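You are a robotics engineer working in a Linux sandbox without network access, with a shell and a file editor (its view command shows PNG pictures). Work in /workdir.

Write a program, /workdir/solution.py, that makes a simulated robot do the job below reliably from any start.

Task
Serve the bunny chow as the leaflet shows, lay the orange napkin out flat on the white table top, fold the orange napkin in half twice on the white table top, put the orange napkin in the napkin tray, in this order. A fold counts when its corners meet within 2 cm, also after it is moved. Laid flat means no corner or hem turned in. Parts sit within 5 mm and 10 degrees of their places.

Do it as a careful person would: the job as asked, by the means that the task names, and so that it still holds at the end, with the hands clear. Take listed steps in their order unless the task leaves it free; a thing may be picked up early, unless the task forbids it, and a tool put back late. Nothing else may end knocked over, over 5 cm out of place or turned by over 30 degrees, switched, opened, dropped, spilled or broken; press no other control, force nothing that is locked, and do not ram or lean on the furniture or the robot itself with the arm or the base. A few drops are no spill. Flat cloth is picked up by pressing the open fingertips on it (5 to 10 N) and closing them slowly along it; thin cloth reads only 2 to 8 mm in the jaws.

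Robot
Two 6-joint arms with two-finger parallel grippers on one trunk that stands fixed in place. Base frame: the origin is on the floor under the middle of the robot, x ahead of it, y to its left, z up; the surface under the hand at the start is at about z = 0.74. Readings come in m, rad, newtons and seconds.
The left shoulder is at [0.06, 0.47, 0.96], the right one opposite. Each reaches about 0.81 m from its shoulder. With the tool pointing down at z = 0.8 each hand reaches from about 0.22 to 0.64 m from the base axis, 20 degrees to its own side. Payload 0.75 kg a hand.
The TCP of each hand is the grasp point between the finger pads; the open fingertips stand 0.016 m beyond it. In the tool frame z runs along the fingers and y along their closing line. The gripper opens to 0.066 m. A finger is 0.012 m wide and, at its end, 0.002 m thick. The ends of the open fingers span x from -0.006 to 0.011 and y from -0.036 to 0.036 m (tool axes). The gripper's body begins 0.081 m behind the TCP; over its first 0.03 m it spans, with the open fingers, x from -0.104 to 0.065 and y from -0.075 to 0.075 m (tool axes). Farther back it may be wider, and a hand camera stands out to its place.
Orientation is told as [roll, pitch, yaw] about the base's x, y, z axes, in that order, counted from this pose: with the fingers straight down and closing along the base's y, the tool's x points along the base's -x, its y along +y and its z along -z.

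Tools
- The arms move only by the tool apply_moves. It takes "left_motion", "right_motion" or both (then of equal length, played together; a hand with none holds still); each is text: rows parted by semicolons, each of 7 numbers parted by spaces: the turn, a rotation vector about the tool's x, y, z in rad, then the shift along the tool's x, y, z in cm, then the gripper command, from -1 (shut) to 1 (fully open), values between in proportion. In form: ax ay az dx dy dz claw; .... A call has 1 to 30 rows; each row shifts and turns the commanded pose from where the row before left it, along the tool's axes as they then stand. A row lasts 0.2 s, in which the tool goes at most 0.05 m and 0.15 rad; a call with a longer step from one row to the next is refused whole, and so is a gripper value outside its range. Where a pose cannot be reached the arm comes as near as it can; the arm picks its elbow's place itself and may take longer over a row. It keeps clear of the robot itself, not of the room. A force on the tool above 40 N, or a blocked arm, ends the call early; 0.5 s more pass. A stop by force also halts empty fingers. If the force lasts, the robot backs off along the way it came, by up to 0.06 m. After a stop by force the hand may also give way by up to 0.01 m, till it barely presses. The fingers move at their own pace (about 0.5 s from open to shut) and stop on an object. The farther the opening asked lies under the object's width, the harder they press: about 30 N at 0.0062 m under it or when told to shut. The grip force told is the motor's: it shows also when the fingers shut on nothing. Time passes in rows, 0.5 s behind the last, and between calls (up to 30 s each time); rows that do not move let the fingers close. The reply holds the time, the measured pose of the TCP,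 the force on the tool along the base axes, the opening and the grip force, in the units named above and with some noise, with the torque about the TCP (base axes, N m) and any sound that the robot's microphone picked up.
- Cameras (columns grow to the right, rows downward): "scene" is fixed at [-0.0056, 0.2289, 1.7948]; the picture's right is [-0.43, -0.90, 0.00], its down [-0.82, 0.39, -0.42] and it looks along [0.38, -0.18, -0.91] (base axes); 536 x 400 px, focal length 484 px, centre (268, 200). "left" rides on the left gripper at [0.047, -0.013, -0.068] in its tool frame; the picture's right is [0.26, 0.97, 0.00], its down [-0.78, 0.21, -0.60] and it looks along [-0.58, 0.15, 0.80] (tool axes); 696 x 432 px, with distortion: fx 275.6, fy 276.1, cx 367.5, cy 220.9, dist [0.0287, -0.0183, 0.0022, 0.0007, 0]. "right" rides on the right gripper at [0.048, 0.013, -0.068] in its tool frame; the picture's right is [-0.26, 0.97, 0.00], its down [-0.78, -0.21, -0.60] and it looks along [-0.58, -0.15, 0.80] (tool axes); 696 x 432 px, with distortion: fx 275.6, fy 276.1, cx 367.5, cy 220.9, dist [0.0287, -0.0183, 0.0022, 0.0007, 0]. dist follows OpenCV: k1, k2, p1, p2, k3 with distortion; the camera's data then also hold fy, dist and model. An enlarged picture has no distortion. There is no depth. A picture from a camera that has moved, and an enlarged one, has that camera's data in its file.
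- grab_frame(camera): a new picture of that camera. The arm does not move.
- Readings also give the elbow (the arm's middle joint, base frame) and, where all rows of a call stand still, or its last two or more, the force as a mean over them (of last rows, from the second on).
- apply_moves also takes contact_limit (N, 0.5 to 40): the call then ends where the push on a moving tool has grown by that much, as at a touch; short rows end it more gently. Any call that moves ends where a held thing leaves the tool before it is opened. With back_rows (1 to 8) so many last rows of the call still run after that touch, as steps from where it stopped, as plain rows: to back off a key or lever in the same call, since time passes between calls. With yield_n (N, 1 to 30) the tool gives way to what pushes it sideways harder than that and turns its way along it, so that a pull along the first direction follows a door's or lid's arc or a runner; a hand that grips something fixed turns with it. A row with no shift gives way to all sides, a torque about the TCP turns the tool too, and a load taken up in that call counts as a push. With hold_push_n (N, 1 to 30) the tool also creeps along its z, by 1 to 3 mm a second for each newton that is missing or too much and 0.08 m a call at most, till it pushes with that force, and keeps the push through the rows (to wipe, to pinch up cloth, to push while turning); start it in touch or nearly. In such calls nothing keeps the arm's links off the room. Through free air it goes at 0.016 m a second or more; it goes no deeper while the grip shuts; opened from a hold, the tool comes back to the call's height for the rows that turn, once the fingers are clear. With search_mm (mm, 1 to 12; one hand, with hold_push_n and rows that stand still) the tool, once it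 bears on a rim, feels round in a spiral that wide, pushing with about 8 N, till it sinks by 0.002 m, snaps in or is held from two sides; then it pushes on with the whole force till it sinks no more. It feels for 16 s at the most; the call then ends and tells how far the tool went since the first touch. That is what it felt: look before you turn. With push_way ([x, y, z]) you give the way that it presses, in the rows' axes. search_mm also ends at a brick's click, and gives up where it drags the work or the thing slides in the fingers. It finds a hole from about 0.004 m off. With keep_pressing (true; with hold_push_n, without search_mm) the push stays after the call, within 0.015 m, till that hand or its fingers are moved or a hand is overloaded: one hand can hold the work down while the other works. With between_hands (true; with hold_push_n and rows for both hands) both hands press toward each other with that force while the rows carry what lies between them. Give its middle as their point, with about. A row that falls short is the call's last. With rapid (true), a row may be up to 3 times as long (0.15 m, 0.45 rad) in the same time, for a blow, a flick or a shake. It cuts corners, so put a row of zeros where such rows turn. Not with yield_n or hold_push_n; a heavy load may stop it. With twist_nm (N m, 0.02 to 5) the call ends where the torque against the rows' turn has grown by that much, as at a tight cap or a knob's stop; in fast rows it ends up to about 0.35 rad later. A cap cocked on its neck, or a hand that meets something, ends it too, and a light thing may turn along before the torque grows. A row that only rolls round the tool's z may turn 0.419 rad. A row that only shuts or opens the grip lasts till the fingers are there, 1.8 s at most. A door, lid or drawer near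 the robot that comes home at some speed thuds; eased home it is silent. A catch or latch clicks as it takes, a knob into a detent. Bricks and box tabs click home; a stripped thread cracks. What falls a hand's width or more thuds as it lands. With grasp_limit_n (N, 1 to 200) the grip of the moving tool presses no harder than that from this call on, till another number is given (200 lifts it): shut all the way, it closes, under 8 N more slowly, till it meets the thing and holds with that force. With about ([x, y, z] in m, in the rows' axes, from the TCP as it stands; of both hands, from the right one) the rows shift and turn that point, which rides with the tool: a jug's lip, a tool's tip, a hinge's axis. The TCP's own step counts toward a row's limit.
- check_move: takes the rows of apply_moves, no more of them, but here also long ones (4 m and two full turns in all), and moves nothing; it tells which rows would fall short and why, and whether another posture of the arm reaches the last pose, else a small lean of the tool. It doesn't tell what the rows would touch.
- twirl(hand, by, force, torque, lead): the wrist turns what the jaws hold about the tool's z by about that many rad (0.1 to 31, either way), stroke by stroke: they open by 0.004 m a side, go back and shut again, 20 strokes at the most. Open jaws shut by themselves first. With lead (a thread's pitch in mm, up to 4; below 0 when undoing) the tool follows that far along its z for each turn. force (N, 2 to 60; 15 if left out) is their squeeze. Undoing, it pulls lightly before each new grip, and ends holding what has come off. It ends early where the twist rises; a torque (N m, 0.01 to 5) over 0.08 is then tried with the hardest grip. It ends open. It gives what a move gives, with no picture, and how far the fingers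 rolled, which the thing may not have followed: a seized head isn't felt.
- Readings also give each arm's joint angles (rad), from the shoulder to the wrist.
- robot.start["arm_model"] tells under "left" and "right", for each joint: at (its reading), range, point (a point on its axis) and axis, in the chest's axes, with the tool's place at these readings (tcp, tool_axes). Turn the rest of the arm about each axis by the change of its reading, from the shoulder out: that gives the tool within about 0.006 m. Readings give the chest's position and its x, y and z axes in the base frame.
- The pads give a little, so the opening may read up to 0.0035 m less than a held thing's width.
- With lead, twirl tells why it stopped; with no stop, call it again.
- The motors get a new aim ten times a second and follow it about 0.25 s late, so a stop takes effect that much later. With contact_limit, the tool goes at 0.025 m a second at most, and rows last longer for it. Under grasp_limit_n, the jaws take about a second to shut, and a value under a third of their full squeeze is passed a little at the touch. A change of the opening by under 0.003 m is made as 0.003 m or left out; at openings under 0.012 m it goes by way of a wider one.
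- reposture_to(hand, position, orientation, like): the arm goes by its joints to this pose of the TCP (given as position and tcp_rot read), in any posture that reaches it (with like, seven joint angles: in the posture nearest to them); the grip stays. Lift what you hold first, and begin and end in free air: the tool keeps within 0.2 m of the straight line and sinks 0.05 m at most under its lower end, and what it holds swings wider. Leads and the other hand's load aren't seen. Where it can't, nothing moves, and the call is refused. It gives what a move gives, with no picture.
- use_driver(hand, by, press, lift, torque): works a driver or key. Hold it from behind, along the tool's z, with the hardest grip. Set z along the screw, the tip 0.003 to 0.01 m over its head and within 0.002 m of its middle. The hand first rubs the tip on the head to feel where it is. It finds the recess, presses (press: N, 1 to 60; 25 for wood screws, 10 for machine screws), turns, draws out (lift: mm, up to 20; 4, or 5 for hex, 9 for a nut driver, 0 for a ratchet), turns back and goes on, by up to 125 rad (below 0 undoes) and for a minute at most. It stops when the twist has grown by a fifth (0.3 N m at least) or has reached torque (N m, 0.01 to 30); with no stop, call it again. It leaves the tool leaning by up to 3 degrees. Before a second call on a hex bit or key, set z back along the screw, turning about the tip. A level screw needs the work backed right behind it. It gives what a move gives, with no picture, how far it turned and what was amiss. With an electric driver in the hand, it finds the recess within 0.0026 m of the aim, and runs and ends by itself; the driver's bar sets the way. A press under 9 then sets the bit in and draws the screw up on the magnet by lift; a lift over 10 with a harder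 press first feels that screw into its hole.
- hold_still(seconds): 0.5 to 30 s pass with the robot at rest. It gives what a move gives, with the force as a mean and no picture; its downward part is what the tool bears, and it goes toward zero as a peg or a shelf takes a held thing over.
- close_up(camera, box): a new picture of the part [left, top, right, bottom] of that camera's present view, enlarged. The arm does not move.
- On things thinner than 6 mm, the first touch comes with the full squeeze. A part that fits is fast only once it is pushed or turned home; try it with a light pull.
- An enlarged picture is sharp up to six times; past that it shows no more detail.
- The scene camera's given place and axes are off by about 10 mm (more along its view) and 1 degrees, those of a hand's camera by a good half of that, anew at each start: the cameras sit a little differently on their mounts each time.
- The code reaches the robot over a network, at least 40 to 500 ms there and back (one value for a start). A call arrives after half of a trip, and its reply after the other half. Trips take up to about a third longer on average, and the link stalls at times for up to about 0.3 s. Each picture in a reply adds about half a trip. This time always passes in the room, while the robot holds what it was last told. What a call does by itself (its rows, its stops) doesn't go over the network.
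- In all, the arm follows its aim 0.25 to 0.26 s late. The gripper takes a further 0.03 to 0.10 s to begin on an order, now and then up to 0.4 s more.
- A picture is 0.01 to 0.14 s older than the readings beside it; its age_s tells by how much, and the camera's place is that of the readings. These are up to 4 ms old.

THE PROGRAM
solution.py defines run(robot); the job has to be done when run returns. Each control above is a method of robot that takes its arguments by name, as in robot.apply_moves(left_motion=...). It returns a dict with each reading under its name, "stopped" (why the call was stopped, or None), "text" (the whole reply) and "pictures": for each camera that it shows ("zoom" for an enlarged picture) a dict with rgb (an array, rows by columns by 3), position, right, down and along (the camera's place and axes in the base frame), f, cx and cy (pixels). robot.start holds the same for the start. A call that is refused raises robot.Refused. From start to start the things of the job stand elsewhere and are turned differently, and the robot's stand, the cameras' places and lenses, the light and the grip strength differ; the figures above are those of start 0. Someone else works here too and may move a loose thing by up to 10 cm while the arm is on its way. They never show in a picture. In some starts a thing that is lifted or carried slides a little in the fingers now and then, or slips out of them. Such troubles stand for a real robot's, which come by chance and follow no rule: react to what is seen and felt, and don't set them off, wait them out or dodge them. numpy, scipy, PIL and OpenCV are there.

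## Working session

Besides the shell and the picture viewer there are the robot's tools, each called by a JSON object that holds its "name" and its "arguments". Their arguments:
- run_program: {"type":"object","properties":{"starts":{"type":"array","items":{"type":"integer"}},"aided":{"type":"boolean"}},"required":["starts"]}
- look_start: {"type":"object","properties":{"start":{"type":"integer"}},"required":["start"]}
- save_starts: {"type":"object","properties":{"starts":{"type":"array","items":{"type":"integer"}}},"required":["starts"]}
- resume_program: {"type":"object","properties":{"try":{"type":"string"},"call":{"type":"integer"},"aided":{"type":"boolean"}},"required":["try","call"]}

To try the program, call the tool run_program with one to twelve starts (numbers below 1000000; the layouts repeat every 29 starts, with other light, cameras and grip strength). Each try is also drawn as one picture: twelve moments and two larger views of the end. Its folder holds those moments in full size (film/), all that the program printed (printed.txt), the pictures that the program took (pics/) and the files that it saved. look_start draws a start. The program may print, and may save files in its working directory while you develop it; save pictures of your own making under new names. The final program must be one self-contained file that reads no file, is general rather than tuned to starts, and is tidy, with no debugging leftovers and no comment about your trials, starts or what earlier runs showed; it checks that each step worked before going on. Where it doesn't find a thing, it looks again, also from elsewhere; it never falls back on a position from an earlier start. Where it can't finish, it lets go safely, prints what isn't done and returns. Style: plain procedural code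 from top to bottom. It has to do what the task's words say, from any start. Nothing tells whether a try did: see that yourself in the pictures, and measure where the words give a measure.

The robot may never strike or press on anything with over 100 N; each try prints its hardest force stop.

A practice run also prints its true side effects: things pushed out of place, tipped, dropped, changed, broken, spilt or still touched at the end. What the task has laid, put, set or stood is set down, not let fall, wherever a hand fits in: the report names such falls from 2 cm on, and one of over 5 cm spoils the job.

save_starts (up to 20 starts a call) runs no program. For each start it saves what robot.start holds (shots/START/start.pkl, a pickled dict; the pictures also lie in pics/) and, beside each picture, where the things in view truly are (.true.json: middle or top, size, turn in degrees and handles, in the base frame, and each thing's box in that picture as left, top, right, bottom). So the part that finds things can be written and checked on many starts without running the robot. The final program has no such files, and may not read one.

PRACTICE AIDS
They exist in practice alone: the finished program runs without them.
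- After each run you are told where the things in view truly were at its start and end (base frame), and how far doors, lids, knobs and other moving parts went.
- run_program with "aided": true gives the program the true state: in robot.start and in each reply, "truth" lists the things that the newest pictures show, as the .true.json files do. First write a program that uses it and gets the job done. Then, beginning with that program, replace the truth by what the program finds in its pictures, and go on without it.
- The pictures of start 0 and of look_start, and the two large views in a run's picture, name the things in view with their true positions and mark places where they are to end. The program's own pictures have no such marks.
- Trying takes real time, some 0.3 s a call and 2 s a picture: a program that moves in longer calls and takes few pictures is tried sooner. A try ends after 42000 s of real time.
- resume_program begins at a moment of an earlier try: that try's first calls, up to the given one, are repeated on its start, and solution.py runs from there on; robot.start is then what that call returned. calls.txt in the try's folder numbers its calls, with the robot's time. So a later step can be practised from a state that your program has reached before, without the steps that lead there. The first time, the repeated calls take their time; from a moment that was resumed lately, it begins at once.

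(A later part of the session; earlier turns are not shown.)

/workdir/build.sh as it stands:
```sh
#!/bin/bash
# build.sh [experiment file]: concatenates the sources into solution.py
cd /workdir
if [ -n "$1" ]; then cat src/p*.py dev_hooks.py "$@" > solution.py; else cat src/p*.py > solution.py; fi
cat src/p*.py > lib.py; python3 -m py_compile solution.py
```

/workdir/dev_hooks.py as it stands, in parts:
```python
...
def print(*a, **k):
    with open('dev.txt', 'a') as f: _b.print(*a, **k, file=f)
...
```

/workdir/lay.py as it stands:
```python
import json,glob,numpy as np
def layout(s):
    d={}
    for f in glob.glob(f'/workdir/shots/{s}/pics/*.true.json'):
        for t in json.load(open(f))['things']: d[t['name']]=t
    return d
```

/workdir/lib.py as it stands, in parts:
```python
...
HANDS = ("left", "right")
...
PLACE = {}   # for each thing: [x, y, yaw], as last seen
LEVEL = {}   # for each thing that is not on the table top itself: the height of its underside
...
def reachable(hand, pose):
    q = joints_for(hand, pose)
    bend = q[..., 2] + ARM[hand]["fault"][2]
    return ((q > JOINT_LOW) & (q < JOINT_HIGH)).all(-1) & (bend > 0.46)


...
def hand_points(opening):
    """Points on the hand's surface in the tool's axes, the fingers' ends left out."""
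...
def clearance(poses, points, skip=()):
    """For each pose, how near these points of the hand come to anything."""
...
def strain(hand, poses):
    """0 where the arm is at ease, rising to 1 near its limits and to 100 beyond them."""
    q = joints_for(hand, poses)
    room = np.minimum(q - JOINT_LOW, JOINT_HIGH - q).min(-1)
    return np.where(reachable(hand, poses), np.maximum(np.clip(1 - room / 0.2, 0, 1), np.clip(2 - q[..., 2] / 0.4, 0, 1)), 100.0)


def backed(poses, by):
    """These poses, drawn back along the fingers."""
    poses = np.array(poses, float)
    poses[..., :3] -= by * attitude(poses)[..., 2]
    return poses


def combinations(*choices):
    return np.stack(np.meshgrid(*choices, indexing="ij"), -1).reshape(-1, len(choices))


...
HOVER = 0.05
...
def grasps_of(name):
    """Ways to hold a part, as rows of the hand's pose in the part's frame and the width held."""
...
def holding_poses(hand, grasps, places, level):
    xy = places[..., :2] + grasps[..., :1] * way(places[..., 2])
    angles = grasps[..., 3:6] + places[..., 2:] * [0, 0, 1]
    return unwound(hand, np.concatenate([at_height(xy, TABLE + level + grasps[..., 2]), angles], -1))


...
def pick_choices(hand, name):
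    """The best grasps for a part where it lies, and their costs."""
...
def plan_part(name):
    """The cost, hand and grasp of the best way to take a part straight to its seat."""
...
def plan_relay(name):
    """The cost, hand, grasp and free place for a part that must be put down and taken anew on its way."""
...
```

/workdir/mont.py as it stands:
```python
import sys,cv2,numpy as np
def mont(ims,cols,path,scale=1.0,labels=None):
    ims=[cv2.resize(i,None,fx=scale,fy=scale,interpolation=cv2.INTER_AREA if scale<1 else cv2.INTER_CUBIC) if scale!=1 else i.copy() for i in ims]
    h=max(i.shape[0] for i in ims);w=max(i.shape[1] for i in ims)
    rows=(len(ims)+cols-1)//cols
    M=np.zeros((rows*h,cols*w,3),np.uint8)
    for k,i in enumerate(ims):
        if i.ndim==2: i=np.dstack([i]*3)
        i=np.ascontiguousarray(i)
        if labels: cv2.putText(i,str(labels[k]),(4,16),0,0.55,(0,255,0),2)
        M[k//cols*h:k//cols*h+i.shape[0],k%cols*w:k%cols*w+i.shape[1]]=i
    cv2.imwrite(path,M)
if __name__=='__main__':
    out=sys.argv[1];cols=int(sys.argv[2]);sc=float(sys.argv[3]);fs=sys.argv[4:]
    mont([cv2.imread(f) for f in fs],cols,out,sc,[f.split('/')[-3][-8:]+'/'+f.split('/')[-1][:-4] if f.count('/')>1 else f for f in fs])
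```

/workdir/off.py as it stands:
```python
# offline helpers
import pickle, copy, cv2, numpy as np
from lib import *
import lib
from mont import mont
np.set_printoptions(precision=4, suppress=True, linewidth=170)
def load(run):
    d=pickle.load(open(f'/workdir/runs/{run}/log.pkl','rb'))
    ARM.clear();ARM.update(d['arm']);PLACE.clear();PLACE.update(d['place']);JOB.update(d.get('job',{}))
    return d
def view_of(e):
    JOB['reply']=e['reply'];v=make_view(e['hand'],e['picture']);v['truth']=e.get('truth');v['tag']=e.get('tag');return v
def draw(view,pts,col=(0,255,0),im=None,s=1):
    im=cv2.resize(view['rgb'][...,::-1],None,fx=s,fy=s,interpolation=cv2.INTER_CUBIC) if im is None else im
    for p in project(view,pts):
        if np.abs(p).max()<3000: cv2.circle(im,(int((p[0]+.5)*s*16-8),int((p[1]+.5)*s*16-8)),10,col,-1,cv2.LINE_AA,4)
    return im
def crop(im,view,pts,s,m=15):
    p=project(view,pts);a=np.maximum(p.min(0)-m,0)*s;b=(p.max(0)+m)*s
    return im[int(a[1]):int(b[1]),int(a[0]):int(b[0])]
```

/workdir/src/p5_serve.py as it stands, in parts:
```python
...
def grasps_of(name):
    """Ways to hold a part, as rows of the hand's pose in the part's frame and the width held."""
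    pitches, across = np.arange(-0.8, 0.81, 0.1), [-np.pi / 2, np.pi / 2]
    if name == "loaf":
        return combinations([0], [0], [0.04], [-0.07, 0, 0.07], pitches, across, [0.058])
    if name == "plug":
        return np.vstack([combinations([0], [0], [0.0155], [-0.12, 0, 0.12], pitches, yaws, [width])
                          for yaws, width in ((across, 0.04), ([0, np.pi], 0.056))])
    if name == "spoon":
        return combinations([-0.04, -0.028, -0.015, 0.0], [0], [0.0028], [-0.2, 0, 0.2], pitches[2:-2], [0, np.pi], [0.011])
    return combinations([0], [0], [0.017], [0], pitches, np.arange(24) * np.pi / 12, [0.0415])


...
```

{"name": "run_program", "arguments": {"starts": [0,2,3,4,5,6,14,15], "aided": true}}

```text
start 0: the program ran to its end; ended at 296 s after 207 calls; force stops 0; side effects: none; picture: runs/051_start0/film.png
truly, at the start (base frame, m): serving board middle [0.292, -0.208, 0.748], turned -93.0 degrees; curry-filled loaf middle [0.448, -0.098, 0.77], turned 59.0 degrees; bread plug middle [0.383, 0.008, 0.752], turned -14.0 degrees; sambal spoon middle [0.485, -0.198, 0.746], turned -155.0 degrees; carrot sambal dish middle [0.55, -0.083, 0.756], turned 143.0 degrees; chutney dish middle [0.382, -0.402, 0.756], turned -6.0 degrees; raita dish middle [0.277, -0.375, 0.756], turned -136.0 degrees; orange napkin middle [0.471, 0.186, 0.759], its own corners [[0.447, 0.205, 0.741], [0.422, 0.133, 0.749], [0.506, 0.051, 0.741], [0.531, 0.258, 0.743]], 28% lying open; tray top [0.389, 0.428, 0.745], turned -78.0 degrees; napkin tray middle [0.389, 0.428, 0.754], turned -78.0 degrees; leaflet middle [0.715, -0.168, 0.873], turned -92.0 degrees
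truly, at the end (base frame, m): serving board middle [0.29, -0.202, 0.748], turned -92.0 degrees; curry-filled loaf middle [0.292, -0.14, 0.779], turned -92.0 degrees; bread plug middle [0.292, -0.142, 0.812], turned 88.0 degrees; sambal spoon middle [0.232, -0.243, 0.755], turned -93.0 degrees; carrot sambal dish middle [0.338, -0.216, 0.765], turned 170.0 degrees; chutney dish middle [0.336, -0.28, 0.765], turned -101.0 degrees; raita dish middle [0.284, -0.246, 0.765], turned 133.0 degrees; orange napkin middle [0.471, 0.186, 0.759], its own corners [[0.447, 0.205, 0.741], [0.422, 0.133, 0.749], [0.506, 0.051, 0.741], [0.531, 0.258, 0.743]], 28% lying open; white table top top [0.506, 0.04, 0.74], turned -90.0 degrees; tray top [0.389, 0.428, 0.745], turned -78.0 degrees; napkin tray middle [0.389, 0.428, 0.754], turned -78.0 degrees
['loaf', 'plug', 'chutney', 'carrot', 'raita', 'spoon'] 207

start 2: the program ran to its end; ended at 365 s after 212 calls; force stops 0; side effects: none; picture: runs/051_start2/film.png
truly, at the start (base frame, m): serving board middle [0.314, -0.221, 0.748], turned 91.0 degrees; curry-filled loaf middle [0.547, -0.224, 0.77], turned 0.0 degrees; bread plug middle [0.465, -0.168, 0.752], turned 75.0 degrees; sambal spoon middle [0.489, -0.012, 0.746], turned 53.0 degrees; carrot sambal dish middle [0.495, -0.325, 0.756], turned 16.0 degrees; chutney dish middle [0.372, -0.393, 0.756], turned 81.0 degrees; raita dish middle [0.533, -0.417, 0.756], turned -43.0 degrees; orange napkin middle [0.443, 0.174, 0.763], its own corners [[0.427, 0.206, 0.741], [0.385, 0.115, 0.762], [0.442, 0.046, 0.741], [0.521, 0.225, 0.744]], 27% lying open; white table top top [0.506, 0.04, 0.74], turned -90.0 degrees; tray top [0.346, 0.463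, 0.745], turned -79.0 degrees; napkin tray middle [0.346, 0.463, 0.754], turned -79.0 degrees; leaflet middle [0.714, -0.152, 0.873], turned -89.0 degrees
truly, at the end (base frame, m): serving board middle [0.312, -0.222, 0.748], turned 90.0 degrees; curry-filled loaf middle [0.312, -0.287, 0.779], turned 90.0 degrees; bread plug middle [0.31, -0.287, 0.812], turned 90.0 degrees; sambal spoon middle [0.367, -0.183, 0.755], turned 90.0 degrees; carrot sambal dish middle [0.262, -0.211, 0.765], turned 105.0 degrees; chutney dish middle [0.261, -0.147, 0.765], turned 167.0 degrees; raita dish middle [0.316, -0.179, 0.765], turned 47.0 degrees; orange napkin middle [0.443, 0.174, 0.763], its own corners [[0.427, 0.206, 0.741], [0.385, 0.115, 0.762], [0.442, 0.046, 0.741], [0.521, 0.225, 0.744]], 27% lying open; white table top top [0.506, 0.04, 0.74], turned -90.0 degrees; tray top [0.346, 0.463, 0.745], turned -79.0 degrees; napkin tray middle [0.346, 0.463, 0.754], turned -79.0 degrees; leaflet middle [0.714, -0.152, 0.873], turned -89.0 degrees
['loaf', 'plug', 'chutney', 'carrot', 'raita', 'spoon'] 212

start 3: the program ran to its end; ended at 322 s after 233 calls; force stops 0; side effects: none; picture: runs/051_start3/film.png
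truly, at the start (base frame, m): serving board middle [0.263, -0.196, 0.748], turned -91.0 degrees; curry-filled loaf middle [0.436, -0.282, 0.77], turned 85.0 degrees; bread plug middle [0.407, 0.0, 0.752], turned 158.0 degrees; sambal spoon middle [0.424, -0.1, 0.746], turned -175.0 degrees; carrot sambal dish middle [0.399, -0.385, 0.756], turned -76.0 degrees; chutney dish middle [0.389, -0.163, 0.756], turned 176.0 degrees; raita dish middle [0.343, -0.473, 0.756], turned 29.0 degrees; orange napkin middle [0.373, 0.183, 0.758], its own corners [[0.348, 0.197, 0.741], [0.331, 0.107, 0.746], [0.41, 0.06, 0.743], [0.429, 0.27, 0.741]], 30% lying open; white table top top [0.456, 0.04, 0.74], turned -90.0 degrees; tray top [0.365, 0.44, 0.745], turned -117.0 degrees; leaflet middle [0.654, -0.123, 0.873], turned -88.0 degrees; napkin tray middle [0.365, 0.44, 0.754], turned -117.0 degrees
truly, at the end (base frame, m): serving board middle [0.287, -0.196, 0.748], turned -89.0 degrees; curry-filled loaf middle [0.286, -0.133, 0.779], turned -89.0 degrees; bread plug middle [0.286, -0.135, 0.812], turned -89.0 degrees; sambal spoon middle [0.23, -0.24, 0.755], turned -89.0 degrees; carrot sambal dish middle [0.337, -0.207, 0.765], turned -163.0 degrees; chutney dish middle [0.338, -0.271, 0.765], turned 84.0 degrees; raita dish middle [0.284, -0.241, 0.765], turned 135.0 degrees; orange napkin middle [0.373, 0.183, 0.758], its own corners [[0.348, 0.197, 0.741], [0.331, 0.107, 0.746], [0.41, 0.06, 0.743], [0.429, 0.27, 0.741]], 30% lying open; white table top top [0.456, 0.04, 0.74], turned -90.0 degrees; tray top [0.365, 0.44, 0.745], turned -117.0 degrees; napkin tray middle [0.365, 0.44, 0.754], turned -117.0 degrees; leaflet middle [0.654, -0.123, 0.873], turned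 -88.0 degrees
['loaf', 'plug', 'chutney', 'carrot', 'raita', 'spoon'] 233

start 4: the program ran to its end; ended at 313 s after 217 calls; force stops 0; side effects: none; picture: runs/051_start4/film.png
truly, at the start (base frame, m): serving board middle [0.306, -0.225, 0.748], turned -90.0 degrees; curry-filled loaf middle [0.489, -0.283, 0.77], turned -157.0 degrees; bread plug middle [0.54, -0.162, 0.752], turned 11.0 degrees; sambal spoon middle [0.498, -0.047, 0.746], turned 32.0 degrees; carrot sambal dish middle [0.386, -0.446, 0.756], turned -2.0 degrees; chutney dish middle [0.38, -0.026, 0.756], turned 93.0 degrees; raita dish middle [0.306, -0.435, 0.756], turned -119.0 degrees; orange napkin middle [0.464, 0.106, 0.757], its own corners [[0.443, 0.14, 0.74], [0.389, 0.057, 0.761], [0.429, -0.034, 0.742], [0.568, 0.156, 0.741]], 36% lying open; white table top top [0.506, -0.01, 0.74], turned -90.0 degrees; tray top [0.449, 0.347, 0.745], turned -73.0 degrees; leaflet middle [0.716, -0.152, 0.873], turned -88.0 degrees; napkin tray middle [0.449, 0.347, 0.754], turned -73.0 degrees
truly, at the end (base frame, m): serving board middle [0.304, -0.227, 0.748], turned -91.0 degrees; curry-filled loaf middle [0.304, -0.165, 0.779], turned 89.0 degrees; bread plug middle [0.303, -0.166, 0.812], turned -91.0 degrees; sambal spoon middle [0.249, -0.266, 0.755], turned -90.0 degrees; carrot sambal dish middle [0.353, -0.24, 0.765], turned -2.0 degrees; chutney dish middle [0.352, -0.304, 0.765], turned 0.0 degrees; raita dish middle [0.299, -0.272, 0.765], turned -165.0 degrees; orange napkin middle [0.464, 0.106, 0.757], its own corners [[0.443, 0.14, 0.74], [0.389, 0.057, 0.761], [0.429, -0.034, 0.742], [0.568, 0.156, 0.741]], 36% lying open; white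 table top top [0.506, -0.01, 0.74], turned -90.0 degrees; tray top [0.449, 0.347, 0.745], turned -73.0 degrees; napkin tray middle [0.449, 0.347, 0.754], turned -73.0 degrees
['loaf', 'plug', 'chutney', 'carrot', 'raita', 'spoon'] 217

start 5: the program ran to its end; ended at 385 s after 222 calls; force stops 0; side effects: none; picture: runs/051_start5/film.png
truly, at the start (base frame, m): serving board middle [0.329, -0.271, 0.748], turned -88.0 degrees; curry-filled loaf middle [0.518, -0.321, 0.77], turned -5.0 degrees; bread plug middle [0.604, -0.318, 0.752], turned -85.0 degrees; sambal spoon middle [0.504, -0.141, 0.746], turned 44.0 degrees; carrot sambal dish middle [0.59, -0.513, 0.756], turned 118.0 degrees; chutney dish middle [0.546, -0.425, 0.756], turned -122.0 degrees; raita dish middle [0.296, -0.529, 0.756], turned -164.0 degrees; orange napkin middle [0.461, 0.053, 0.763], its own corners [[0.442, 0.082, 0.74], [0.4, 0.023, 0.754], [0.485, -0.08, 0.741], [0.515, 0.132, 0.743]], 29% lying open; white table top top [0.556, -0.06, 0.74], turned -90.0 degrees; tray top [0.428, 0.373, 0.745], turned -123.0 degrees; napkin tray middle [0.428, 0.373, 0.754], turned -123.0 degrees
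truly, at the end (base frame, m): serving board middle [0.33, -0.272, 0.748], turned -89.0 degrees; curry-filled loaf middle [0.328, -0.209, 0.779], turned -89.0 degrees; bread plug middle [0.33, -0.211, 0.812], turned 91.0 degrees; sambal spoon middle [0.276, -0.311, 0.755], turned -89.0 degrees; carrot sambal dish middle [0.379, -0.283, 0.765], turned 31.0 degrees; chutney dish middle [0.381, -0.346, 0.765], turned 149.0 degrees; raita dish middle [0.327, -0.317, 0.765], turned 137.0 degrees; orange napkin middle [0.461, 0.053, 0.763], its own corners [[0.442, 0.082, 0.74], [0.4, 0.023, 0.754], [0.485, -0.08, 0.741], [0.515, 0.132, 0.743]], 29% lying open; white table top top [0.556, -0.06, 0.74], turned -90.0 degrees; tray top [0.428, 0.373, 0.745], turned -123.0 degrees; napkin tray middle [0.428, 0.373, 0.754], turned -123.0 degrees
['loaf', 'plug', 'chutney', 'carrot', 'raita', 'spoon'] 222

start 6: the program ran to its end; ended at 380 s after 278 calls; force stops 0; side effects: none; picture: runs/051_start6/film.png
truly, at the start (base frame, m): serving board middle [0.414, -0.07, 0.748], turned 92.0 degrees; curry-filled loaf middle [0.53, -0.282, 0.77], turned -60.0 degrees; bread plug middle [0.368, -0.308, 0.752], turned -123.0 degrees; sambal spoon middle [0.584, 0.023, 0.746], turned -19.0 degrees; carrot sambal dish middle [0.627, -0.193, 0.756], turned 151.0 degrees; chutney dish middle [0.568, -0.091, 0.756], turned -96.0 degrees; raita dish middle [0.609, -0.384, 0.756], turned -33.0 degrees; orange napkin middle [0.559, 0.23, 0.759], its own corners [[0.536, 0.255, 0.74], [0.564, 0.155, 0.746], [0.599, 0.095, 0.741], [0.62, 0.304, 0.741]], 29% lying open; white table top top [0.606, 0.09, 0.74], turned -90.0 degrees; tray top [0.493, 0.513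, 0.745], turned -94.0 degrees
truly, at the end (base frame, m): serving board middle [0.408, -0.068, 0.748], turned 94.0 degrees; curry-filled loaf middle [0.411, -0.133, 0.779], turned -86.0 degrees; bread plug middle [0.409, -0.135, 0.812], turned -86.0 degrees; sambal spoon middle [0.46, -0.026, 0.755], turned 95.0 degrees; carrot sambal dish middle [0.357, -0.059, 0.765], turned 33.0 degrees; chutney dish middle [0.354, 0.004, 0.765], turned -14.0 degrees; raita dish middle [0.409, -0.025, 0.765], turned -99.0 degrees; orange napkin middle [0.559, 0.23, 0.759], its own corners [[0.536, 0.255, 0.74], [0.564, 0.155, 0.746], [0.599, 0.095, 0.741], [0.62, 0.304, 0.741]], 29% lying open; white table top top [0.606, 0.09, 0.74], turned -90.0 degrees; tray top [0.493, 0.513, 0.745], turned -94.0 degrees; leaflet middle [0.814, -0.127, 0.873], turned -88.0 degrees
['loaf', 'plug', 'chutney', 'carrot', 'raita', 'spoon'] 278

start 14: the program ran to its end; ended at 245 s after 184 calls; force stops 0; side effects: none; picture: runs/051_start14/film.png
truly, at the start (base frame, m): serving board middle [0.342, -0.11, 0.748], turned -89.0 degrees; curry-filled loaf middle [0.513, -0.287, 0.77], turned -31.0 degrees; bread plug middle [0.606, -0.083, 0.752], turned 174.0 degrees; sambal spoon middle [0.574, 0.01, 0.746], turned -164.0 degrees; carrot sambal dish middle [0.433, -0.435, 0.756], turned -149.0 degrees; chutney dish middle [0.612, -0.211, 0.756], turned -106.0 degrees; raita dish middle [0.633, -0.367, 0.756], turned -51.0 degrees; orange napkin middle [0.487, 0.172, 0.758], its own corners [[0.466, 0.178, 0.74], [0.434, 0.091, 0.757], [0.5, 0.05, 0.741], [0.572, 0.255, 0.741]], 31% lying open; white table top top [0.556, 0.04, 0.74], turned -90.0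 degrees; tray top [0.516, 0.475, 0.745], turned -113.0 degrees
truly, at the end (base frame, m): serving board middle [0.344, -0.108, 0.748], turned -88.0 degrees; curry-filled loaf middle [0.34, -0.046, 0.779], turned 92.0 degrees; bread plug middle [0.342, -0.045, 0.812], turned -89.0 degrees; sambal spoon middle [0.574, 0.01, 0.746], turned -164.0 degrees; carrot sambal dish middle [0.394, -0.118, 0.765], turned 121.0 degrees; chutney dish middle [0.396, -0.183, 0.765], turned -129.0 degrees; raita dish middle [0.341, -0.153, 0.765], turned -53.0 degrees; orange napkin middle [0.487, 0.172, 0.758], its own corners [[0.466, 0.178, 0.74], [0.434, 0.091, 0.757], [0.5, 0.05, 0.741], [0.572, 0.255, 0.741]], 31% lying open; white table top top [0.556, 0.04, 0.74], turned -90.0 degrees; tray top [0.516, 0.475, 0.745], turned -113.0 degrees; napkin tray middle [0.516, 0.475, 0.754], turned -113.0 degrees; leaflet middle [0.765, -0.085, 0.873], turned -92.0 degrees
['loaf', 'plug', 'chutney', 'carrot', 'raita'] 184

start 15: the program ran to its end; ended at 363 s after 250 calls; force stops 0; side effects: none; picture: runs/051_start15/film.png
truly, at the start (base frame, m): serving board middle [0.242, -0.133, 0.748], turned -95.0 degrees; curry-filled loaf middle [0.384, -0.33, 0.77], turned 20.0 degrees; bread plug middle [0.472, -0.054, 0.752], turned 124.0 degrees; sambal spoon middle [0.485, -0.126, 0.746], turned -9.0 degrees; carrot sambal dish middle [0.313, 0.066, 0.756], turned -69.0 degrees; chutney dish middle [0.495, -0.273, 0.756], turned -47.0 degrees; raita dish middle [0.248, -0.334, 0.756], turned -85.0 degrees; orange napkin middle [0.367, 0.181, 0.759], its own corners [[0.347, 0.209, 0.74], [0.293, 0.14, 0.757], [0.372, 0.046, 0.741], [0.456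, 0.261, 0.741]], 32% lying open; white table top top [0.456, 0.09, 0.74], turned -90.0 degrees; tray top [0.355, 0.514, 0.745], turned -108.0 degrees; napkin tray middle [0.355, 0.514, 0.754], turned -108.0 degrees; leaflet middle [0.669, -0.075, 0.873], turned -89.0 degrees
truly, at the end (base frame, m): serving board middle [0.28, -0.13, 0.748], turned -91.0 degrees; curry-filled loaf middle [0.28, -0.067, 0.779], turned -91.0 degrees; bread plug middle [0.28, -0.068, 0.812], turned -91.0 degrees; sambal spoon middle [0.223, -0.171, 0.755], turned -90.0 degrees; carrot sambal dish middle [0.329, -0.143, 0.765], turned -91.0 degrees; chutney dish middle [0.327, -0.207, 0.765], turned -137.0 degrees; raita dish middle [0.275, -0.174, 0.765], turned -71.0 degrees; orange napkin middle [0.367, 0.181, 0.759], its own corners [[0.347, 0.209, 0.74], [0.293, 0.14, 0.757], [0.372, 0.046, 0.741], [0.456, 0.261, 0.741]], 32% lying open; white table top top [0.456, 0.09, 0.74], turned -90.0 degrees; tray top [0.355, 0.514, 0.745], turned -108.0 degrees; napkin tray middle [0.355, 0.514, 0.754], turned -108.0 degrees; leaflet middle [0.669, -0.075, 0.873], turned -89.0 degrees
['loaf', 'plug', 'chutney', 'carrot', 'raita', 'spoon'] 250
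```

```bash
cd /workdir; grep -h "checkpoint served" runs/051_start*/dev.txt; ls -d runs/051*; for s in 0 2 3 4 5 6 14 15; do echo == $s; grep -E "TRUE (plug|loaf)|held (plug|loaf)|EST-TRUE" runs/051_start$s/dev.txt | sed -n '1,16p' | grep -v -E "held (ch|ca|ra|sp)" | cut -c1-110 | awk '/TRUE plug/{n++} {print} n>=2&&/TRUE plug/{exit}' | sed -n '/held plug/,$p'; done; tail -5 runs/051_start14/dev.txt
```

```text
checkpoint served call 207 time 295.2
checkpoint served call 184 time 244.8
checkpoint served call 250 time 362.5
checkpoint served call 212 time 363.1
checkpoint served call 233 time 321.8
checkpoint served call 217 time 311.9
checkpoint served call 222 time 383.8
checkpoint served call 278 time 379.5
runs/051_start0
runs/051_start14
runs/051_start15
runs/051_start2
runs/051_start3
runs/051_start4
runs/051_start5
runs/051_start6
== 0
   held plug 77 0.91 [ 1.9 -0.  -0.2] [0.2 3.  0.2]
   EST-TRUE held [ 1.9  3.1 -0.5] base [2. 3.] yaw -2
   held plug 72 0.84 [-0.2  0.2  0.4] [ 0.1 -0.5 -0.3]
   TRUE plug [1.9 0.8] yaw 0 tilt 2 [0.801, 0.827]
   TRUE plug [ 3.  -0.1] yaw 0 tilt 0 [0.8, 0.824]
== 2
   held plug 64 0.8 [-0.2 -0.4  0.4] [0.5 3.5 0.1]
   EST-TRUE held [1.1 0.6 0.3] base [1.6 0.8] yaw 181
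   held plug 72 0.89 [-0.1 -0.1  0.2] [ 0.3 -0.5  0.2]
   TRUE plug [-1.  2.] yaw 0 tilt 3 [0.802, 0.828]
   TRUE plug [-1.  2.] yaw 0 tilt 0 [0.8, 0.824]
== 3
   held plug 72 0.82 [-1.9 -0.1  4. ] [-0.1 -2.8  0. ]
   EST-TRUE held [-2.5 -0.7 -0.4] base [-2.8 -0.3] yaw 180
   held plug 73 0.84 [ 0.3 -0.  -0.3] [0.2 1.3 0.2]
   TRUE plug [3.  1.1] yaw 0 tilt 2 [0.8, 0.826]
   TRUE plug [3.  0.1] yaw 0 tilt 0 [0.8, 0.824]
== 4
   held plug 65 0.76 [ 1.8 -0.4 -0.5] [-0.2  4.5 -0.1]
   EST-TRUE held [-1.1 -0.5  1. ] base [-0.8 -0.4] yaw 180
   held plug 60 0.71 [-0.7  0.5 -1.2] [ 0.  -4.6 -0.5]
   TRUE plug [ 4. -4.] yaw 0 tilt 2 [0.799, 0.825]
   held plug 61 0.72 [ 1.3 -0.1  0.8] [0.  2.4 0. ]
   EST-TRUE held [-0.8 -0.5 -1.1] base [-1.5 -0.4] yaw 180
   held plug 76 0.89 [-1.1  0.3 -0.4] [ 0.4 -2.3  0.3]
   TRUE plug [ 2. -1.] yaw 0 tilt 5 [0.8, 0.828]
== 5
   held plug 71 0.84 [-0.6 -0.3 -0.1] [ 0.1 -0.2  0.3]
   EST-TRUE held [ 1.1  3.1 -0.6] base [0.7 3.3] yaw 182
   held plug 67 0.79 [ 0.7  0.2 -0.6] [-0.  -1.  -0.3]
   TRUE plug [4.  0.1] yaw 0 tilt 2 [0.8, 0.826]
   TRUE plug [4.  0.1] yaw 0 tilt 0 [0.8, 0.824]
== 6
   held plug 66 0.85 [2.2 0.  2.9] [-0.3  2.1  0.1]
   EST-TRUE held [ 0.1 -3.   0.1] base [ 1.2 -2.5] yaw 181
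   held plug 71 0.9 [-1.5 -0.1 -0.3] [ 0.2 -5.   0.2]
   TRUE plug [1.  2.2] yaw 0 tilt 7 [0.798, 0.829]
   held plug 50 0.64 [ 2.4  0.2 -6.3] [-0.  -3.   0.1]
   EST-TRUE held [ 1.4 -2.7  4.8] base [ 0.2 -2.8] yaw 182
   held plug 64 0.81 [-0.4 -0.1  4.2] [ 0.   3.6 -0.2]
   TRUE plug [-0.9  3.3] yaw 0 tilt 5 [0.799, 0.828]
== 14
   held plug 54 0.82 [-0.5  0.2 -1.8] [-0.6  0.6  1. ]
   EST-TRUE held [ 2.1 -2.7  0.4] base [ 3.8 -2.1] yaw -0
   held plug 40 0.59 [-0.7 -0.4  1.2] [-0.4  0.8  0.5]
   TRUE plug [1.  0.2] yaw -1 tilt 2 [0.801, 0.827]
   TRUE plug [-0.   0.2] yaw -2 tilt 0 [0.8, 0.824]
== 15
   held plug 64 0.84 [-0.8 -0.  -2.2] [-0.1 -0.7  0.2]
   EST-TRUE held [7.5 1.8 0.2] base [6.7 2.7] yaw 178
   held plug 54 0.71 [ 1.1  0.1 -0.7] [ 0.1 -2.5 -0.1]
   TRUE plug [ 1.  -2.2] yaw 0 tilt 2 [0.801, 0.826]
   TRUE plug [ 3.  -2.1] yaw 0 tilt 0 [0.8, 0.824]
   TRUE raita [ 0.9 -0.6] yaw 0 tilt 0 [0.749, 0.781]
raita True 244.8
spoon False 244.8
checkpoint served call 184 time 244.8
['loaf', 'plug', 'chutney', 'carrot', 'raita'] 184
```

```bash
cd /workdir; cat t18.py; cat > t23.py <<'P'
from off import *
d=load('051_start14');ck=pickle.load(open('runs/051_start14/ck_served.pkl','rb'));LEVEL.update(ck['level'])
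print(PLACE)
for h in HANDS:
    g=grasps_of('spoon');p=holding_poses(h,g,PLACE['spoon'],0.)
    r=reachable(h,p);print(h,'reachable',r.sum(), 'hover',(r&reachable(h,backed(p,HOVER))).sum())
    for gi,pi in list(zip(g[r],p[r]))[:12]: print(gi,strain(h,pi),strain(h,backed(pi,HOVER)),clearance(pi[None],hand_points(.024),['spoon']))
    print(pick_choices(h,'spoon')[1][:5])
print(plan_part('spoon'),plan_relay('spoon'))
P
python3 t23.py
```

```text
from off import *
from lay import layout
import time,sys
class R: pass
for s in (map(int,sys.argv[1:]) if sys.argv[1:] else range(29)):
    r=R();r.start=pickle.load(open(f'shots/{s}/start.pkl','rb'));begin(r)
    T=layout(s)
    for n,k in dict(board='serving board',tray='napkin tray',loaf='curry-filled loaf',plug='bread plug',spoon='sambal spoon',carrot='carrot sambal dish',chutney='chutney dish',raita='raita dish',leaflet='leaflet').items():
        if k in T: PLACE[n]=np.r_[T[k]['centre'][:2],np.radians(T[k]['yaw'])]
    if 'leaflet' in PLACE: PLACE['leaflet'][2]+=np.pi/2;PLACE['leaflet'][:2]-=.0965*way(PLACE['leaflet'][2])
    PLACE['heap']=np.r_[T['orange napkin']['centre'][:2],0]
    out=[];t=time.time()
    for n in SEATS:
        if n not in PLACE: out.append(n+' ??');continue
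        JOB['edge']=T['serving board']['centre'][0]-.11;JOB['cloth']=None;c,h,g,_=plan_part(n)
        if c>12: print('  relay',n,round(c),PLACE[n],plan_relay(n))
        if c>100: out.append('%s NONE(%.2f %.2f %.0f)'%(n.upper(),*PLACE[n][:2],np.degrees(PLACE[n][2])))
        else:
            c=seat_costs(h,n,g[None])[0];c0=awkwardness(h,holding_poses(h,g[None],PLACE[n],0),wide_enough(g[6:]),(n,))[0]
            out.append('%s%s p%.1f r%.1f c%.0f+%.0f'%(h[0],'w' if g[6]==.056 else '',g[4],g[3]+seat_choices(n)[c.argmin()][1],c0,c.min()))
        PLACE[n]=seat_of(n).copy();LEVEL[n]=SEATS[n][2]
    print(s,' | '.join(out).replace('-0.0','0').replace('0.0','0'),'%.1fs'%(time.time()-t))
{'board': array([ 0.3469, -0.1105,  4.7412]), 'tray': array([0.5229, 0.4714, 1.1622]), 'leaflet': array([ 0.6676, -0.088 , -0.036 ]), 'loaf': array([ 0.343 , -0.0479,  4.7424]), 'plug': array([ 0.3437, -0.0472,  4.7227]), 'chutney': array([ 0.3986, -0.1853,  5.7864]), 'carrot': array([ 0.3971, -0.1211,  4.7412]), 'raita': array([ 0.3444, -0.1555,  6.3119]), 'spoon': array([0.578, 0.006, 3.4  ]), 'heap': array([0.5154, 0.1512, 0.    ])}
left reachable 0 hover 0
[201. 201. 201. 201. 201.]
right reachable 0 hover 0
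[200. 200. 200. 200. 200.]
(np.float64(200.0359396469907), 'right', array([-0.028 ,  0.    ,  0.0028,  0.    , -0.    ,  3.1416,  0.011 ]), None) (200.0, None, None, None)
```

```bash
cd /workdir; python3 - <<'P'
s=open('src/p5_serve.py').read()
s=s.replace('''        return combinations([-0.04, -0.028, -0.015, 0.0], [0], [0.0028], [-0.2, 0, 0.2], pitches[2:-2], [0, np.pi], [0.011])
''','''        return np.vstack([combinations([-0.04, -0.028, -0.015, 0.0], [0], [0.0028 + 0.01 * roll ** 2], [roll], pitches, [0, np.pi], [0.011])
                          for roll in (-0.4, -0.3, -0.15, 0, 0.15, 0.3, 0.4)])
''')
open('src/p5_serve.py','w').write(s)
P
./build.sh; python3 t23.py | tail -3; timeout 550 python3 t18.py | grep -v relay | cut -c1-200
```

```text
[ 0.      0.      0.0044  0.4    -0.7     3.1416  0.011 ] 0.7359209102804452 100.0 [0.0123]
[3.2419 3.3078 3.9375 3.9616 4.5016]
(np.float64(4.847229414606329), 'right', array([ 0.    ,  0.    ,  0.003 ,  0.15  , -0.7   ,  3.1416,  0.011 ]), None) (np.float64(3.8125281589217255), 'right', array([ 0.    ,  0.    ,  0.003 ,  0.15  , -0.7   ,  3.1416,  0.011 ]), array([ 0.528 , -0.169 ,  4.4472]))
0 r p0 r0 c0+0 | r p-0.1 r0 c0+0 | r p0 r0 c0+0 | r p-0.4 r0 c0+0 | r p0 r0 c0+0 | r p0 r-0.1 c0+1 1.7s
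1 r p0 r0 c0+0 | l p-0.6 r-0.1 c2+0 | r p-0.5 r0 c0+0 | r p0 r0 c0+0 | r p0 r0 c0+0 | r p0 r0 c0+0 1.6s
2 r p0 r0 c0+0 | r p0 r0 c0+0 | r p0 r0 c0+0 | r p0 r0 c0+0 | r p0 r0 c0+0 | r p-0.2 r0.1 c0+1 1.7s
3 r p0 r0 c0+0 | r p-0.2 r0 c0+0 | r p0 r0 c0+0 | r p0 r0 c0+0 | r p0 r0 c0+0 | r p0 r-0.1 c0+3 1.7s
4 r p0 r0 c0+0 | r p0 r0 c0+0 | r p0 r0 c0+0 | r p0 r0 c0+0 | r p0 r0 c0+0 | r p0 r0 c0+0 1.6s
5 r p0 r0 c0+0 | r p-0.1 r0 c0+0 | r p0 r0 c0+0 | r p0 r0 c0+0 | r p0 r0 c0+0 | r p0 r0 c0+0 1.5s
6 r p0 r0 c0+0 | r p0 r0 c0+0 | r p0.4 r0 c0+0 | r p0.3 r0 c0+0 | r p0 r0 c0+0 | SPOON NONE(0.58 02 -19) 2.3s
7 r p0 r0 c0+0 | r p0 r0 c0+0 | r p-0.5 r0 c0+0 | r p0 r0 c0+0 | r p0 r0 c0+0 | r p-0.7 r0.6 c1+2 1.5s
8 r p0 r0 c0+0 | r p0 r0 c0+0 | r p0.2 r0 c0+0 | r p0 r0 c0+0 | r p0 r0 c0+0 | r p0 r-0.2 c0+0 1.6s
9 r p0 r0 c0+0 | r p0 r0 c0+0 | r p0 r0 c0+0 | r p0 r0 c0+0 | r p0 r0 c0+0 | SPOON NONE(0.47 -0.15 15) 3.6s
10 r p0 r0 c0+0 | l p-0.5 r0 c0+0 | r p0 r0 c0+0 | r p0 r0 c0+0 | r p0 r0 c0+0 | r p0.5 r0.4 c1+3 1.4s
11 r p0 r0.1 c1+0 | r p0.1 r0 c0+0 | r p0 r0 c0+0 | r p0 r0 c0+0 | r p0 r0 c0+0 | r p0.1 r0 c1+0 1.7s
12 r p0 r0 c0+0 | r p-0.1 r0 c0+0 | r p0 r0 c0+0 | r p0 r0 c0+0 | r p0 r0 c0+0 | r p0 r0 c1+0 1.7s
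13 r p0 r0 c0+0 | r p0 r0 c0+0 | r p0 r0 c0+0 | r p0 r0 c0+0 | r p0 r0 c0+0 | r p-0.3 r0 c1+0 1.7s
14 r p0 r0 c0+0 | r p0.5 r0.1 c1+0 | r p0.3 r0 c0+0 | r p0 r0 c0+0 | r p0.1 r0 c0+0 | r p-0.7 r0.2 c1+2 1.3s
15 r p0 r0 c0+0 | r p-0.2 r0 c0+0 | r p0 r0 c0+0 | r p0.2 r0 c0+0 | r p0 r0 c0+0 | SPOON NONE(0.48 -0.13 -9) 4.2s
16 r p0.1 r0 c0+0 | r p0 r0 c0+0 | r p0 r0 c0+0 | r p-0.3 r0 c0+0 | r p0 r0 c0+0 | l p0 r0 c0+0 2.1s
17 r p0 r0 c0+0 | r p0 r0 c0+0 | r p0.1 r0 c0+0 | r p0 r0 c0+0 | r p0.1 r0 c0+0 | l p-0.6 r0.1 c0+1 2.4s
18 r p0 r0 c0+0 | r p0 r0 c0+0 | r p0 r0 c0+0 | r p0.2 r0 c0+0 | r p0 r0 c0+0 | r p0.1 r-0.2 c1+1 1.7s
19 r p0 r0 c0+0 | r p0.5 r-0.1 c1+0 | r p0 r0 c0+0 | r p0 r0 c0+0 | r p0 r0 c0+0 | r p-0.3 r0 c1+0 1.5s
20 r p0 r0 c0+0 | r p0 r0 c0+0 | r p0 r0 c0+0 | r p0 r0 c0+0 | r p0 r0 c0+0 | r p0.1 r0 c1+0 1.7s
21 r p0 r0 c0+0 | r p0 r0 c0+0 | r p0 r0 c0+0 | r p0 r0 c0+0 | r p0 r0 c0+0 | r p-0.2 r0.1 c1+0 1.6s
22 r p0 r0 c0+0 | r p0 r0 c0+0 | r p0 r0 c0+0 | r p0 r0 c0+0 | r p0 r0 c0+0 | r p0 r0 c0+0 1.7s
23 r p0 r0 c0+0 | r p0 r0.1 c0+0 | r p0 r0 c0+0 | r p0 r0 c0+0 | r p0 r0 c0+0 | r p0 r0 c0+1 1.8s
24 r p0 r0 c0+0 | r p0 r0 c0+0 | r p0 r0 c0+0 | r p0 r0 c0+0 | r p0 r0 c0+0 | r p0 r0 c0+0 1.8s
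25 r p0 r0 c0+0 | r p0 r0 c0+0 | r p0 r0 c0+0 | r p0 r0 c0+0 | r p0 r0 c0+0 | r p0.1 r-0.2 c0+0 1.8s
26 r p0 r0 c0+0 | r p0 r0 c0+0 | r p0.4 r0 c0+0 | r p0 r0 c0+0 | r p0 r0 c0+0 | r p0 r0 c0+0 1.7s
27 LOAF NONE(0.49 -0.22 123) | r p0 r0.1 c0+0 | r p0 r0 c0+0 | r p0 r0 c0+0 | r p0 r0 c0+0 | r p0 r0 c0+0 2.2s
28 r p0 r0 c0+0 | r p0 r0 c0+0 | r p0 r0 c0+0 | r p0.1 r0 c0+0 | r p0 r0 c0+0 | SPOON NONE(0.42 -0.15 109) 3.4s
```

```bash
cd /workdir; cat ex_cloth.py; cat e3.py; python3 - <<'P'
from lay import layout
import numpy as np
for s in range(29):
    T=layout(s);n=T['orange napkin'];b=T['serving board'];t=T['napkin tray'];tb=T.get('white table top');l=T.get('leaflet')
    print(s,'edge',tb and round(tb['top'][0]-.32,2),'ty',tb and tb['top'][1],'board',b['centre'][:2],b['yaw'],'tray',t['centre'][:2],t['yaw'],'leaf',l and l['centre'][:2],'nap',[[round(v,2) for v in c] for c in n['own_corners']])
P
```

```text
def tilted(hand, point, yaw, lean):
    out = bearing(hand, point)
    axes = spin(np.r_[way(out - np.pi / 2), 0] * lean) @ turn(2, yaw) @ DOWN
    return make_pose(hand, point, axes)
def least_lean(hand, point, yaw):
    for lean in np.arange(0,1.6,.05):
        if reachable(hand, tilted(hand, point, yaw, lean)): return tilted(hand, point, yaw, lean+.08 if lean else 0)
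    print('UNREACHABLE',hand,point)
def lifting(hand): return JOB['reply'][hand + '_wrist_force'][2]
def take_lag(hand): ARM[hand]['lead'] = inverse(hand, *ARM[hand]['aim']) - read_joints(hand)
def descend(poses, **o):
    glide({h: raised(p, .02) for h, p in poses.items()}, pace=.012, **o)
    for h in poses: ARM[h]['idle'] = lifting(h)
    for z in (.007, 0):
        for h in poses: take_lag(h)
        glide({h: raised(p, z) for h, p in poses.items()}, pace=.01, fine=True)
def press(hands, force):
    for _ in range(8):
        weak = [h for h in hands if lifting(h) - ARM[h]['idle'] < force - 1]
        if not weak: return
        for h in weak: ARM[h]['lead'][1] += np.clip((force - lifting(h) + ARM[h]['idle']) / 700, .002, .012)
        play({h: [np.r_[ARM[h]['goal'], ARM[h]['opening']]] * 2 for h in weak})
def pinch(poses, opening, force=7, rows=8):
    glide({h: raised(p, .06) for h, p in poses.items()}, opening=opening)
    descend(poses); press(poses, force)
    for h in poses: print('   touch', h, ((where(h) - poses[h]) * 1e3).round(1), 'F', round(lifting(h) - ARM[h]['idle'], 1), end=' ')
    set_opening(poses, 0, rows); shut(poses)
    print('gap', [gap(h) for h in poses], 'F', [round(lifting(h) - ARM[h]['idle'], 1) for h in poses])
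def lay_go(poses, opening=.05, force=4):
    descend(poses); press(poses, force); set_opening(poses, opening, 6)
    glide({h: raised(p, .06) for h, p in poses.items()}, pace=.015)
def wedge_corners(views, low, high, step=.0015):
    points = grid(np.asarray(low) - .045, np.asarray(high) + .045, step)
    like = np.nan_to_num(from_above(views, [likeness(v, 'cloth') for v in views], at_height(points, TABLE + .001)), nan=.5)
    k = grid((-30 * step,) * 2, (30.5 * step,) * 2, step)
    angles = np.arange(0, 2 * np.pi, np.radians(4)); S = []
    for a in angles:
        u, v = k @ way(a - np.pi / 4), k @ way(a + np.pi / 4); near, far = np.minimum(u, v), np.maximum(u, v)
        s = 1
        for im, m in ((like, (near > 0) & (near < .006) & (far < .04)), (like, (near > 0) & (far < .012)), (1 - like, (near < 0) & (near > -.006) & (far < .04))):
            s = s * cv2.matchTemplate(im, (m / m.sum()).astype(np.float32), cv2.TM_CCORR)
        S.append(s)
    S = np.array(S); best = S.max(0); pk = (best == ndimage.maximum_filter(best, 13)) & (best > .5)
    return sorted([(float(best[i, j]), points[i + 30, j + 30], angles[S[:, i, j].argmax()]) for i, j in zip(*np.nonzero(pk))], key=lambda c: -c[0])
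def peek(hand, target, yaw=None, dist=.22):
    b = bearing(hand, target)
    for pitch in np.arange(.3, -.9, -.1):
        p = aim_camera(hand, at_height(target, TABLE), dist, np.array([[0, pitch, b if yaw is None else yaw]]))[0]
        if reachable(hand, p) and p[2] > .83: break
    glide({hand: p}, opening=OPENING); return look(hand)
def see_corner(hand, hint, r=.025):
    v = peek(hand, hint); c = wedge_corners([v], hint[:2] - r, hint[:2] + r)
    print('  corner', hand, [(round(s, 2), p.round(4), round(a, 2)) for s, p, a in c[:2]], 'hint', hint)
    return c[0][1], c[0][2]
def yaw_near(hand, point, yaw, want):
    return make_pose(hand, at_height(point, TABLE), turn(2, want + wrap(yaw - want, np.pi)) @ DOWN)
def pitched(hand, xy, yaw, z=TABLE):
    for lean in np.arange(0, 1.2, .05):
        for s in (1, -1):
            p = make_pose(hand, at_height(xy, z), turn(2, yaw) @ turn(1, s * lean) @ DOWN)
            q = joints_for(hand, p)
            if reachable(hand, p) and q[1] < 1.1: return p
    print('NO PITCH', hand, xy, yaw)
def shut(hands):
    for _ in range(4):
        if all(JOB['reply'][h + '_grasp_force'] > 15 for h in hands): return
        set_opening(hands, 0)
def pinch_point(c, a, yaw, opening, margin=.005):
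    hems = way(a + np.array([-1, 1]) * np.pi / 4); d = way(yaw + np.pi / 2); e = way(yaw)
    return c + (margin + np.abs(hems @ d) * opening / 2 + np.abs(hems @ e) * .003) @ hems
def over(c, name='top', hand='left', rad=.22):
    glide({other(hand): rest_pose(other(hand))})
    v = peek(hand, np.asarray(c), dist=.4); topmap(name, [v], c, rad); return v
def slide(hand, p, shift, force=4, opening=.02):
    glide({hand: raised(p, .06)}, opening=opening); descend({hand: p}); press([hand], force)
    q = p.copy(); q[:2] += shift
    glide({hand: q}, pace=.006, fine=True); print('   slid', ((where(hand) - q) * 1e3).round(1), round(lifting(hand) - ARM[hand]['idle'], 1))
    glide({hand: raised(q, .06)}, pace=.015)
def over(c, name='top', hand='left', rad=.22):
    glide({other(hand): rest_pose(other(hand))})
    c = np.asarray(c)[:2]; vs = []
    for d in (-.07, .07):
        p = aim_camera(hand, at_height(c + [d, 0], TABLE), .36, np.array([[0, .25, -.26]]))[0]
        if not reachable(hand, p): p = aim_camera(hand, at_height(c + [d, 0], TABLE), .36, np.array([[0, 0, -.26]]))[0]
        glide({hand: p}, opening=OPENING); vs.append(look(hand))
    topmap(name, vs, c, rad); return vs
def pinch(poses, opening, force=6):
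    glide({h: raised(p, .06) for h, p in poses.items()}, opening=opening)
    descend(poses); press(poses, force)
    for h in poses: print('   touch', h, ((where(h) - poses[h]) * 1e3).round(1), 'F', round(lifting(h) - ARM[h]['idle'], 1), end=' ')
    play({h: [np.r_[ARM[h]['goal'], o] for o in (*np.linspace(opening, .014, 5)[1:], 0, 0)] for h in poses}); shut(poses)
    print('gap', [gap(h) for h in poses], 'F', [round(lifting(h) - ARM[h]['idle'], 1) for h in poses])
def quad(views, c, rad=.25, step=.0015, z=.002):
    pts = grid(np.asarray(c[:2]) - rad, np.asarray(c[:2]) + rad, step)
    like = np.nan_to_num(from_above(views, [likeness(v, 'cloth') for v in views], at_height(pts, TABLE + z)), nan=0)
    loop = max(cv2.findContours((like > .5).astype(np.uint8), cv2.RETR_EXTERNAL, cv2.CHAIN_APPROX_NONE)[0], key=cv2.contourArea)[:, 0]
    loop = pts[loop[:, 1], loop[:, 0]]
    box = cv2.boxPoints(cv2.minAreaRect((loop * 1000).astype(np.float32))) / 1000
    mid = box.mean(0); Q = np.array([loop[(loop @ (unit(b - box[i - 1]) + unit(b - box[(i + 1) % 4]))).argmax()] for i, b in enumerate(box)])
    Q = Q[np.argsort((heading(Q - mid) + 0) % (2 * np.pi))]
    print('quad', Q.round(4).tolist(), length(Q - np.roll(Q, -1, 0)).round(3), 'area', round(cv2.contourArea((loop * 1000).astype(np.float32)) / 298 ** 2, 3)); return Q
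def pinch(poses, opening, force=6, rows=4):
    glide({h: raised(p, .06) for h, p in poses.items()}, opening=opening)
    descend(poses); press(poses, force)
    for h in poses: print('   touch', h, ((where(h) - poses[h]) * 1e3).round(1), 'F', round(lifting(h) - ARM[h]['idle'], 1), end=' ')
    play({h: [np.r_[ARM[h]['goal'], o] for o in (*np.linspace(opening, .014, rows + 1)[1:], 0, 0)] for h in poses}); shut(poses)
    print('gap', [gap(h) for h in poses], 'F', [round(lifting(h) - ARM[h]['idle'], 1) for h in poses], [((where(h) - poses[h]) * 1e3).round(1) for h in poses])
def corners(): return np.array(truth('orange napkin')['own_corners'])
def zoom(h,name='z',box=(270,40,490,205)):
    p=JOB['robot'].close_up(camera=h,box=list(box))['pictures']['zoom'];_DEV['n']+=1;cv2.imwrite('x%02d_%s.png'%(_DEV['n'],name),p['rgb'][...,::-1])
def edge(h,P,o=.044,F=8):
    glide({h:[raised(P,.1),raised(P,.06)]},opening=o);descend({h:P});press([h],F)
    set_opening([h],.013,8);set_opening([h],0,2);shut([h]);print('edge',gap(h),((where(h)-P)*1e3).round(1))
_play=play
def squeeze(hands,o,rows=8):
    keep={h:(ARM[h]['goal'].copy(),ARM[h]['lead'].copy()) for h in hands}
    set_opening(hands,.013,rows);set_opening(hands,0,2);shut(hands)
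def nap(tag=''):
    n = truth('orange napkin'); C = np.array(n['own_corners'])
    print(tag, (C*1000).round().astype(int).tolist(), 'open', n['lies_open'], 'top', n['top_z'], 'd01,12,23,30,02,13', [int(round(1000*np.linalg.norm(C[a] - C[b]))) for a,b in ((0,1),(1,2),(2,3),(3,0),(0,2),(1,3))]); return C
def go(h,x,y,z,yaw=0,pace=.015,**o):
    p=make_pose(h,[x,y,TABLE+z],turn(2,yaw)@DOWN)
    while not (reachable(h,p) and joints_for(h,p)[2]>.42): p=make_pose(h,p[:3],spin(np.r_[way(bearing(h,p) - np.pi / 2), 0] * .03)@attitude(p))
    return p
def run(robot):
    restore(robot,'031_start22','f1')
    try:
        m=np.array([.383,.02,.75]);h='right'
        glide({'left':rest_pose('left')})
        c=np.array([.378,-.026])
        P=pitched(h,c,0);print(P)
        edge(h,P,o=.064,F=13);snap('p',h);nap()
        for z in(.06,.17):
            glide({h:go(h,*c,z)},pace=.015);snap('s',at=m,rad=.2);nap()
        snap('p',h)
        glide({h:go(h,c[0],c[1]+.05,.16)},pace=.015)
        glide({h:[go(h,c[0],c[1]+.05-.14*np.sin(f),.01+.12*np.cos(f)) for f in np.linspace(0,np.pi/2,6)]},pace=.015);nap();snap('s',at=m,rad=.2)
        set_opening([h],.024,2);glide({h:go(h,c[0],c[1]-.105,.012)});glide({h:go(h,c[0],c[1]-.105,.1)});nap()
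        quad(over(m),m)
    finally: dump()
0 edge None ty None board [0.292, -0.208] -93.0 tray [0.389, 0.428] -78.0 leaf [0.715, -0.168] nap [[0.45, 0.2, 0.74], [0.42, 0.13, 0.75], [0.51, 0.05, 0.74], [0.53, 0.26, 0.74]]
1 edge 0.24 ty 0.04 board [0.341, -0.168] -96.0 tray [0.38, 0.401] -88.0 leaf [0.769, -0.151] nap [[0.45, 0.2, 0.74], [0.42, 0.11, 0.76], [0.5, 0.05, 0.74], [0.57, 0.29, 0.74]]
2 edge 0.19 ty 0.04 board [0.314, -0.221] 91.0 tray [0.346, 0.463] -79.0 leaf [0.714, -0.152] nap [[0.43, 0.21, 0.74], [0.39, 0.12, 0.76], [0.44, 0.05, 0.74], [0.52, 0.23, 0.74]]
3 edge 0.14 ty 0.04 board [0.263, -0.196] -91.0 tray [0.365, 0.44] -117.0 leaf [0.654, -0.123] nap [[0.35, 0.2, 0.74], [0.33, 0.11, 0.75], [0.41, 0.06, 0.74], [0.43, 0.27, 0.74]]
4 edge 0.19 ty -0.01 board [0.306, -0.225] -90.0 tray [0.449, 0.347] -73.0 leaf [0.716, -0.152] nap [[0.44, 0.14, 0.74], [0.39, 0.06, 0.76], [0.43, -0.03, 0.74], [0.57, 0.16, 0.74]]
5 edge 0.24 ty -0.06 board [0.329, -0.271] -88.0 tray [0.428, 0.373] -123.0 leaf None nap [[0.44, 0.08, 0.74], [0.4, 0.02, 0.75], [0.48, -0.08, 0.74], [0.52, 0.13, 0.74]]Traceback (most recent call last):
  File "<stdin>", line 4, in <module>
KeyError: 'napkin tray'
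```

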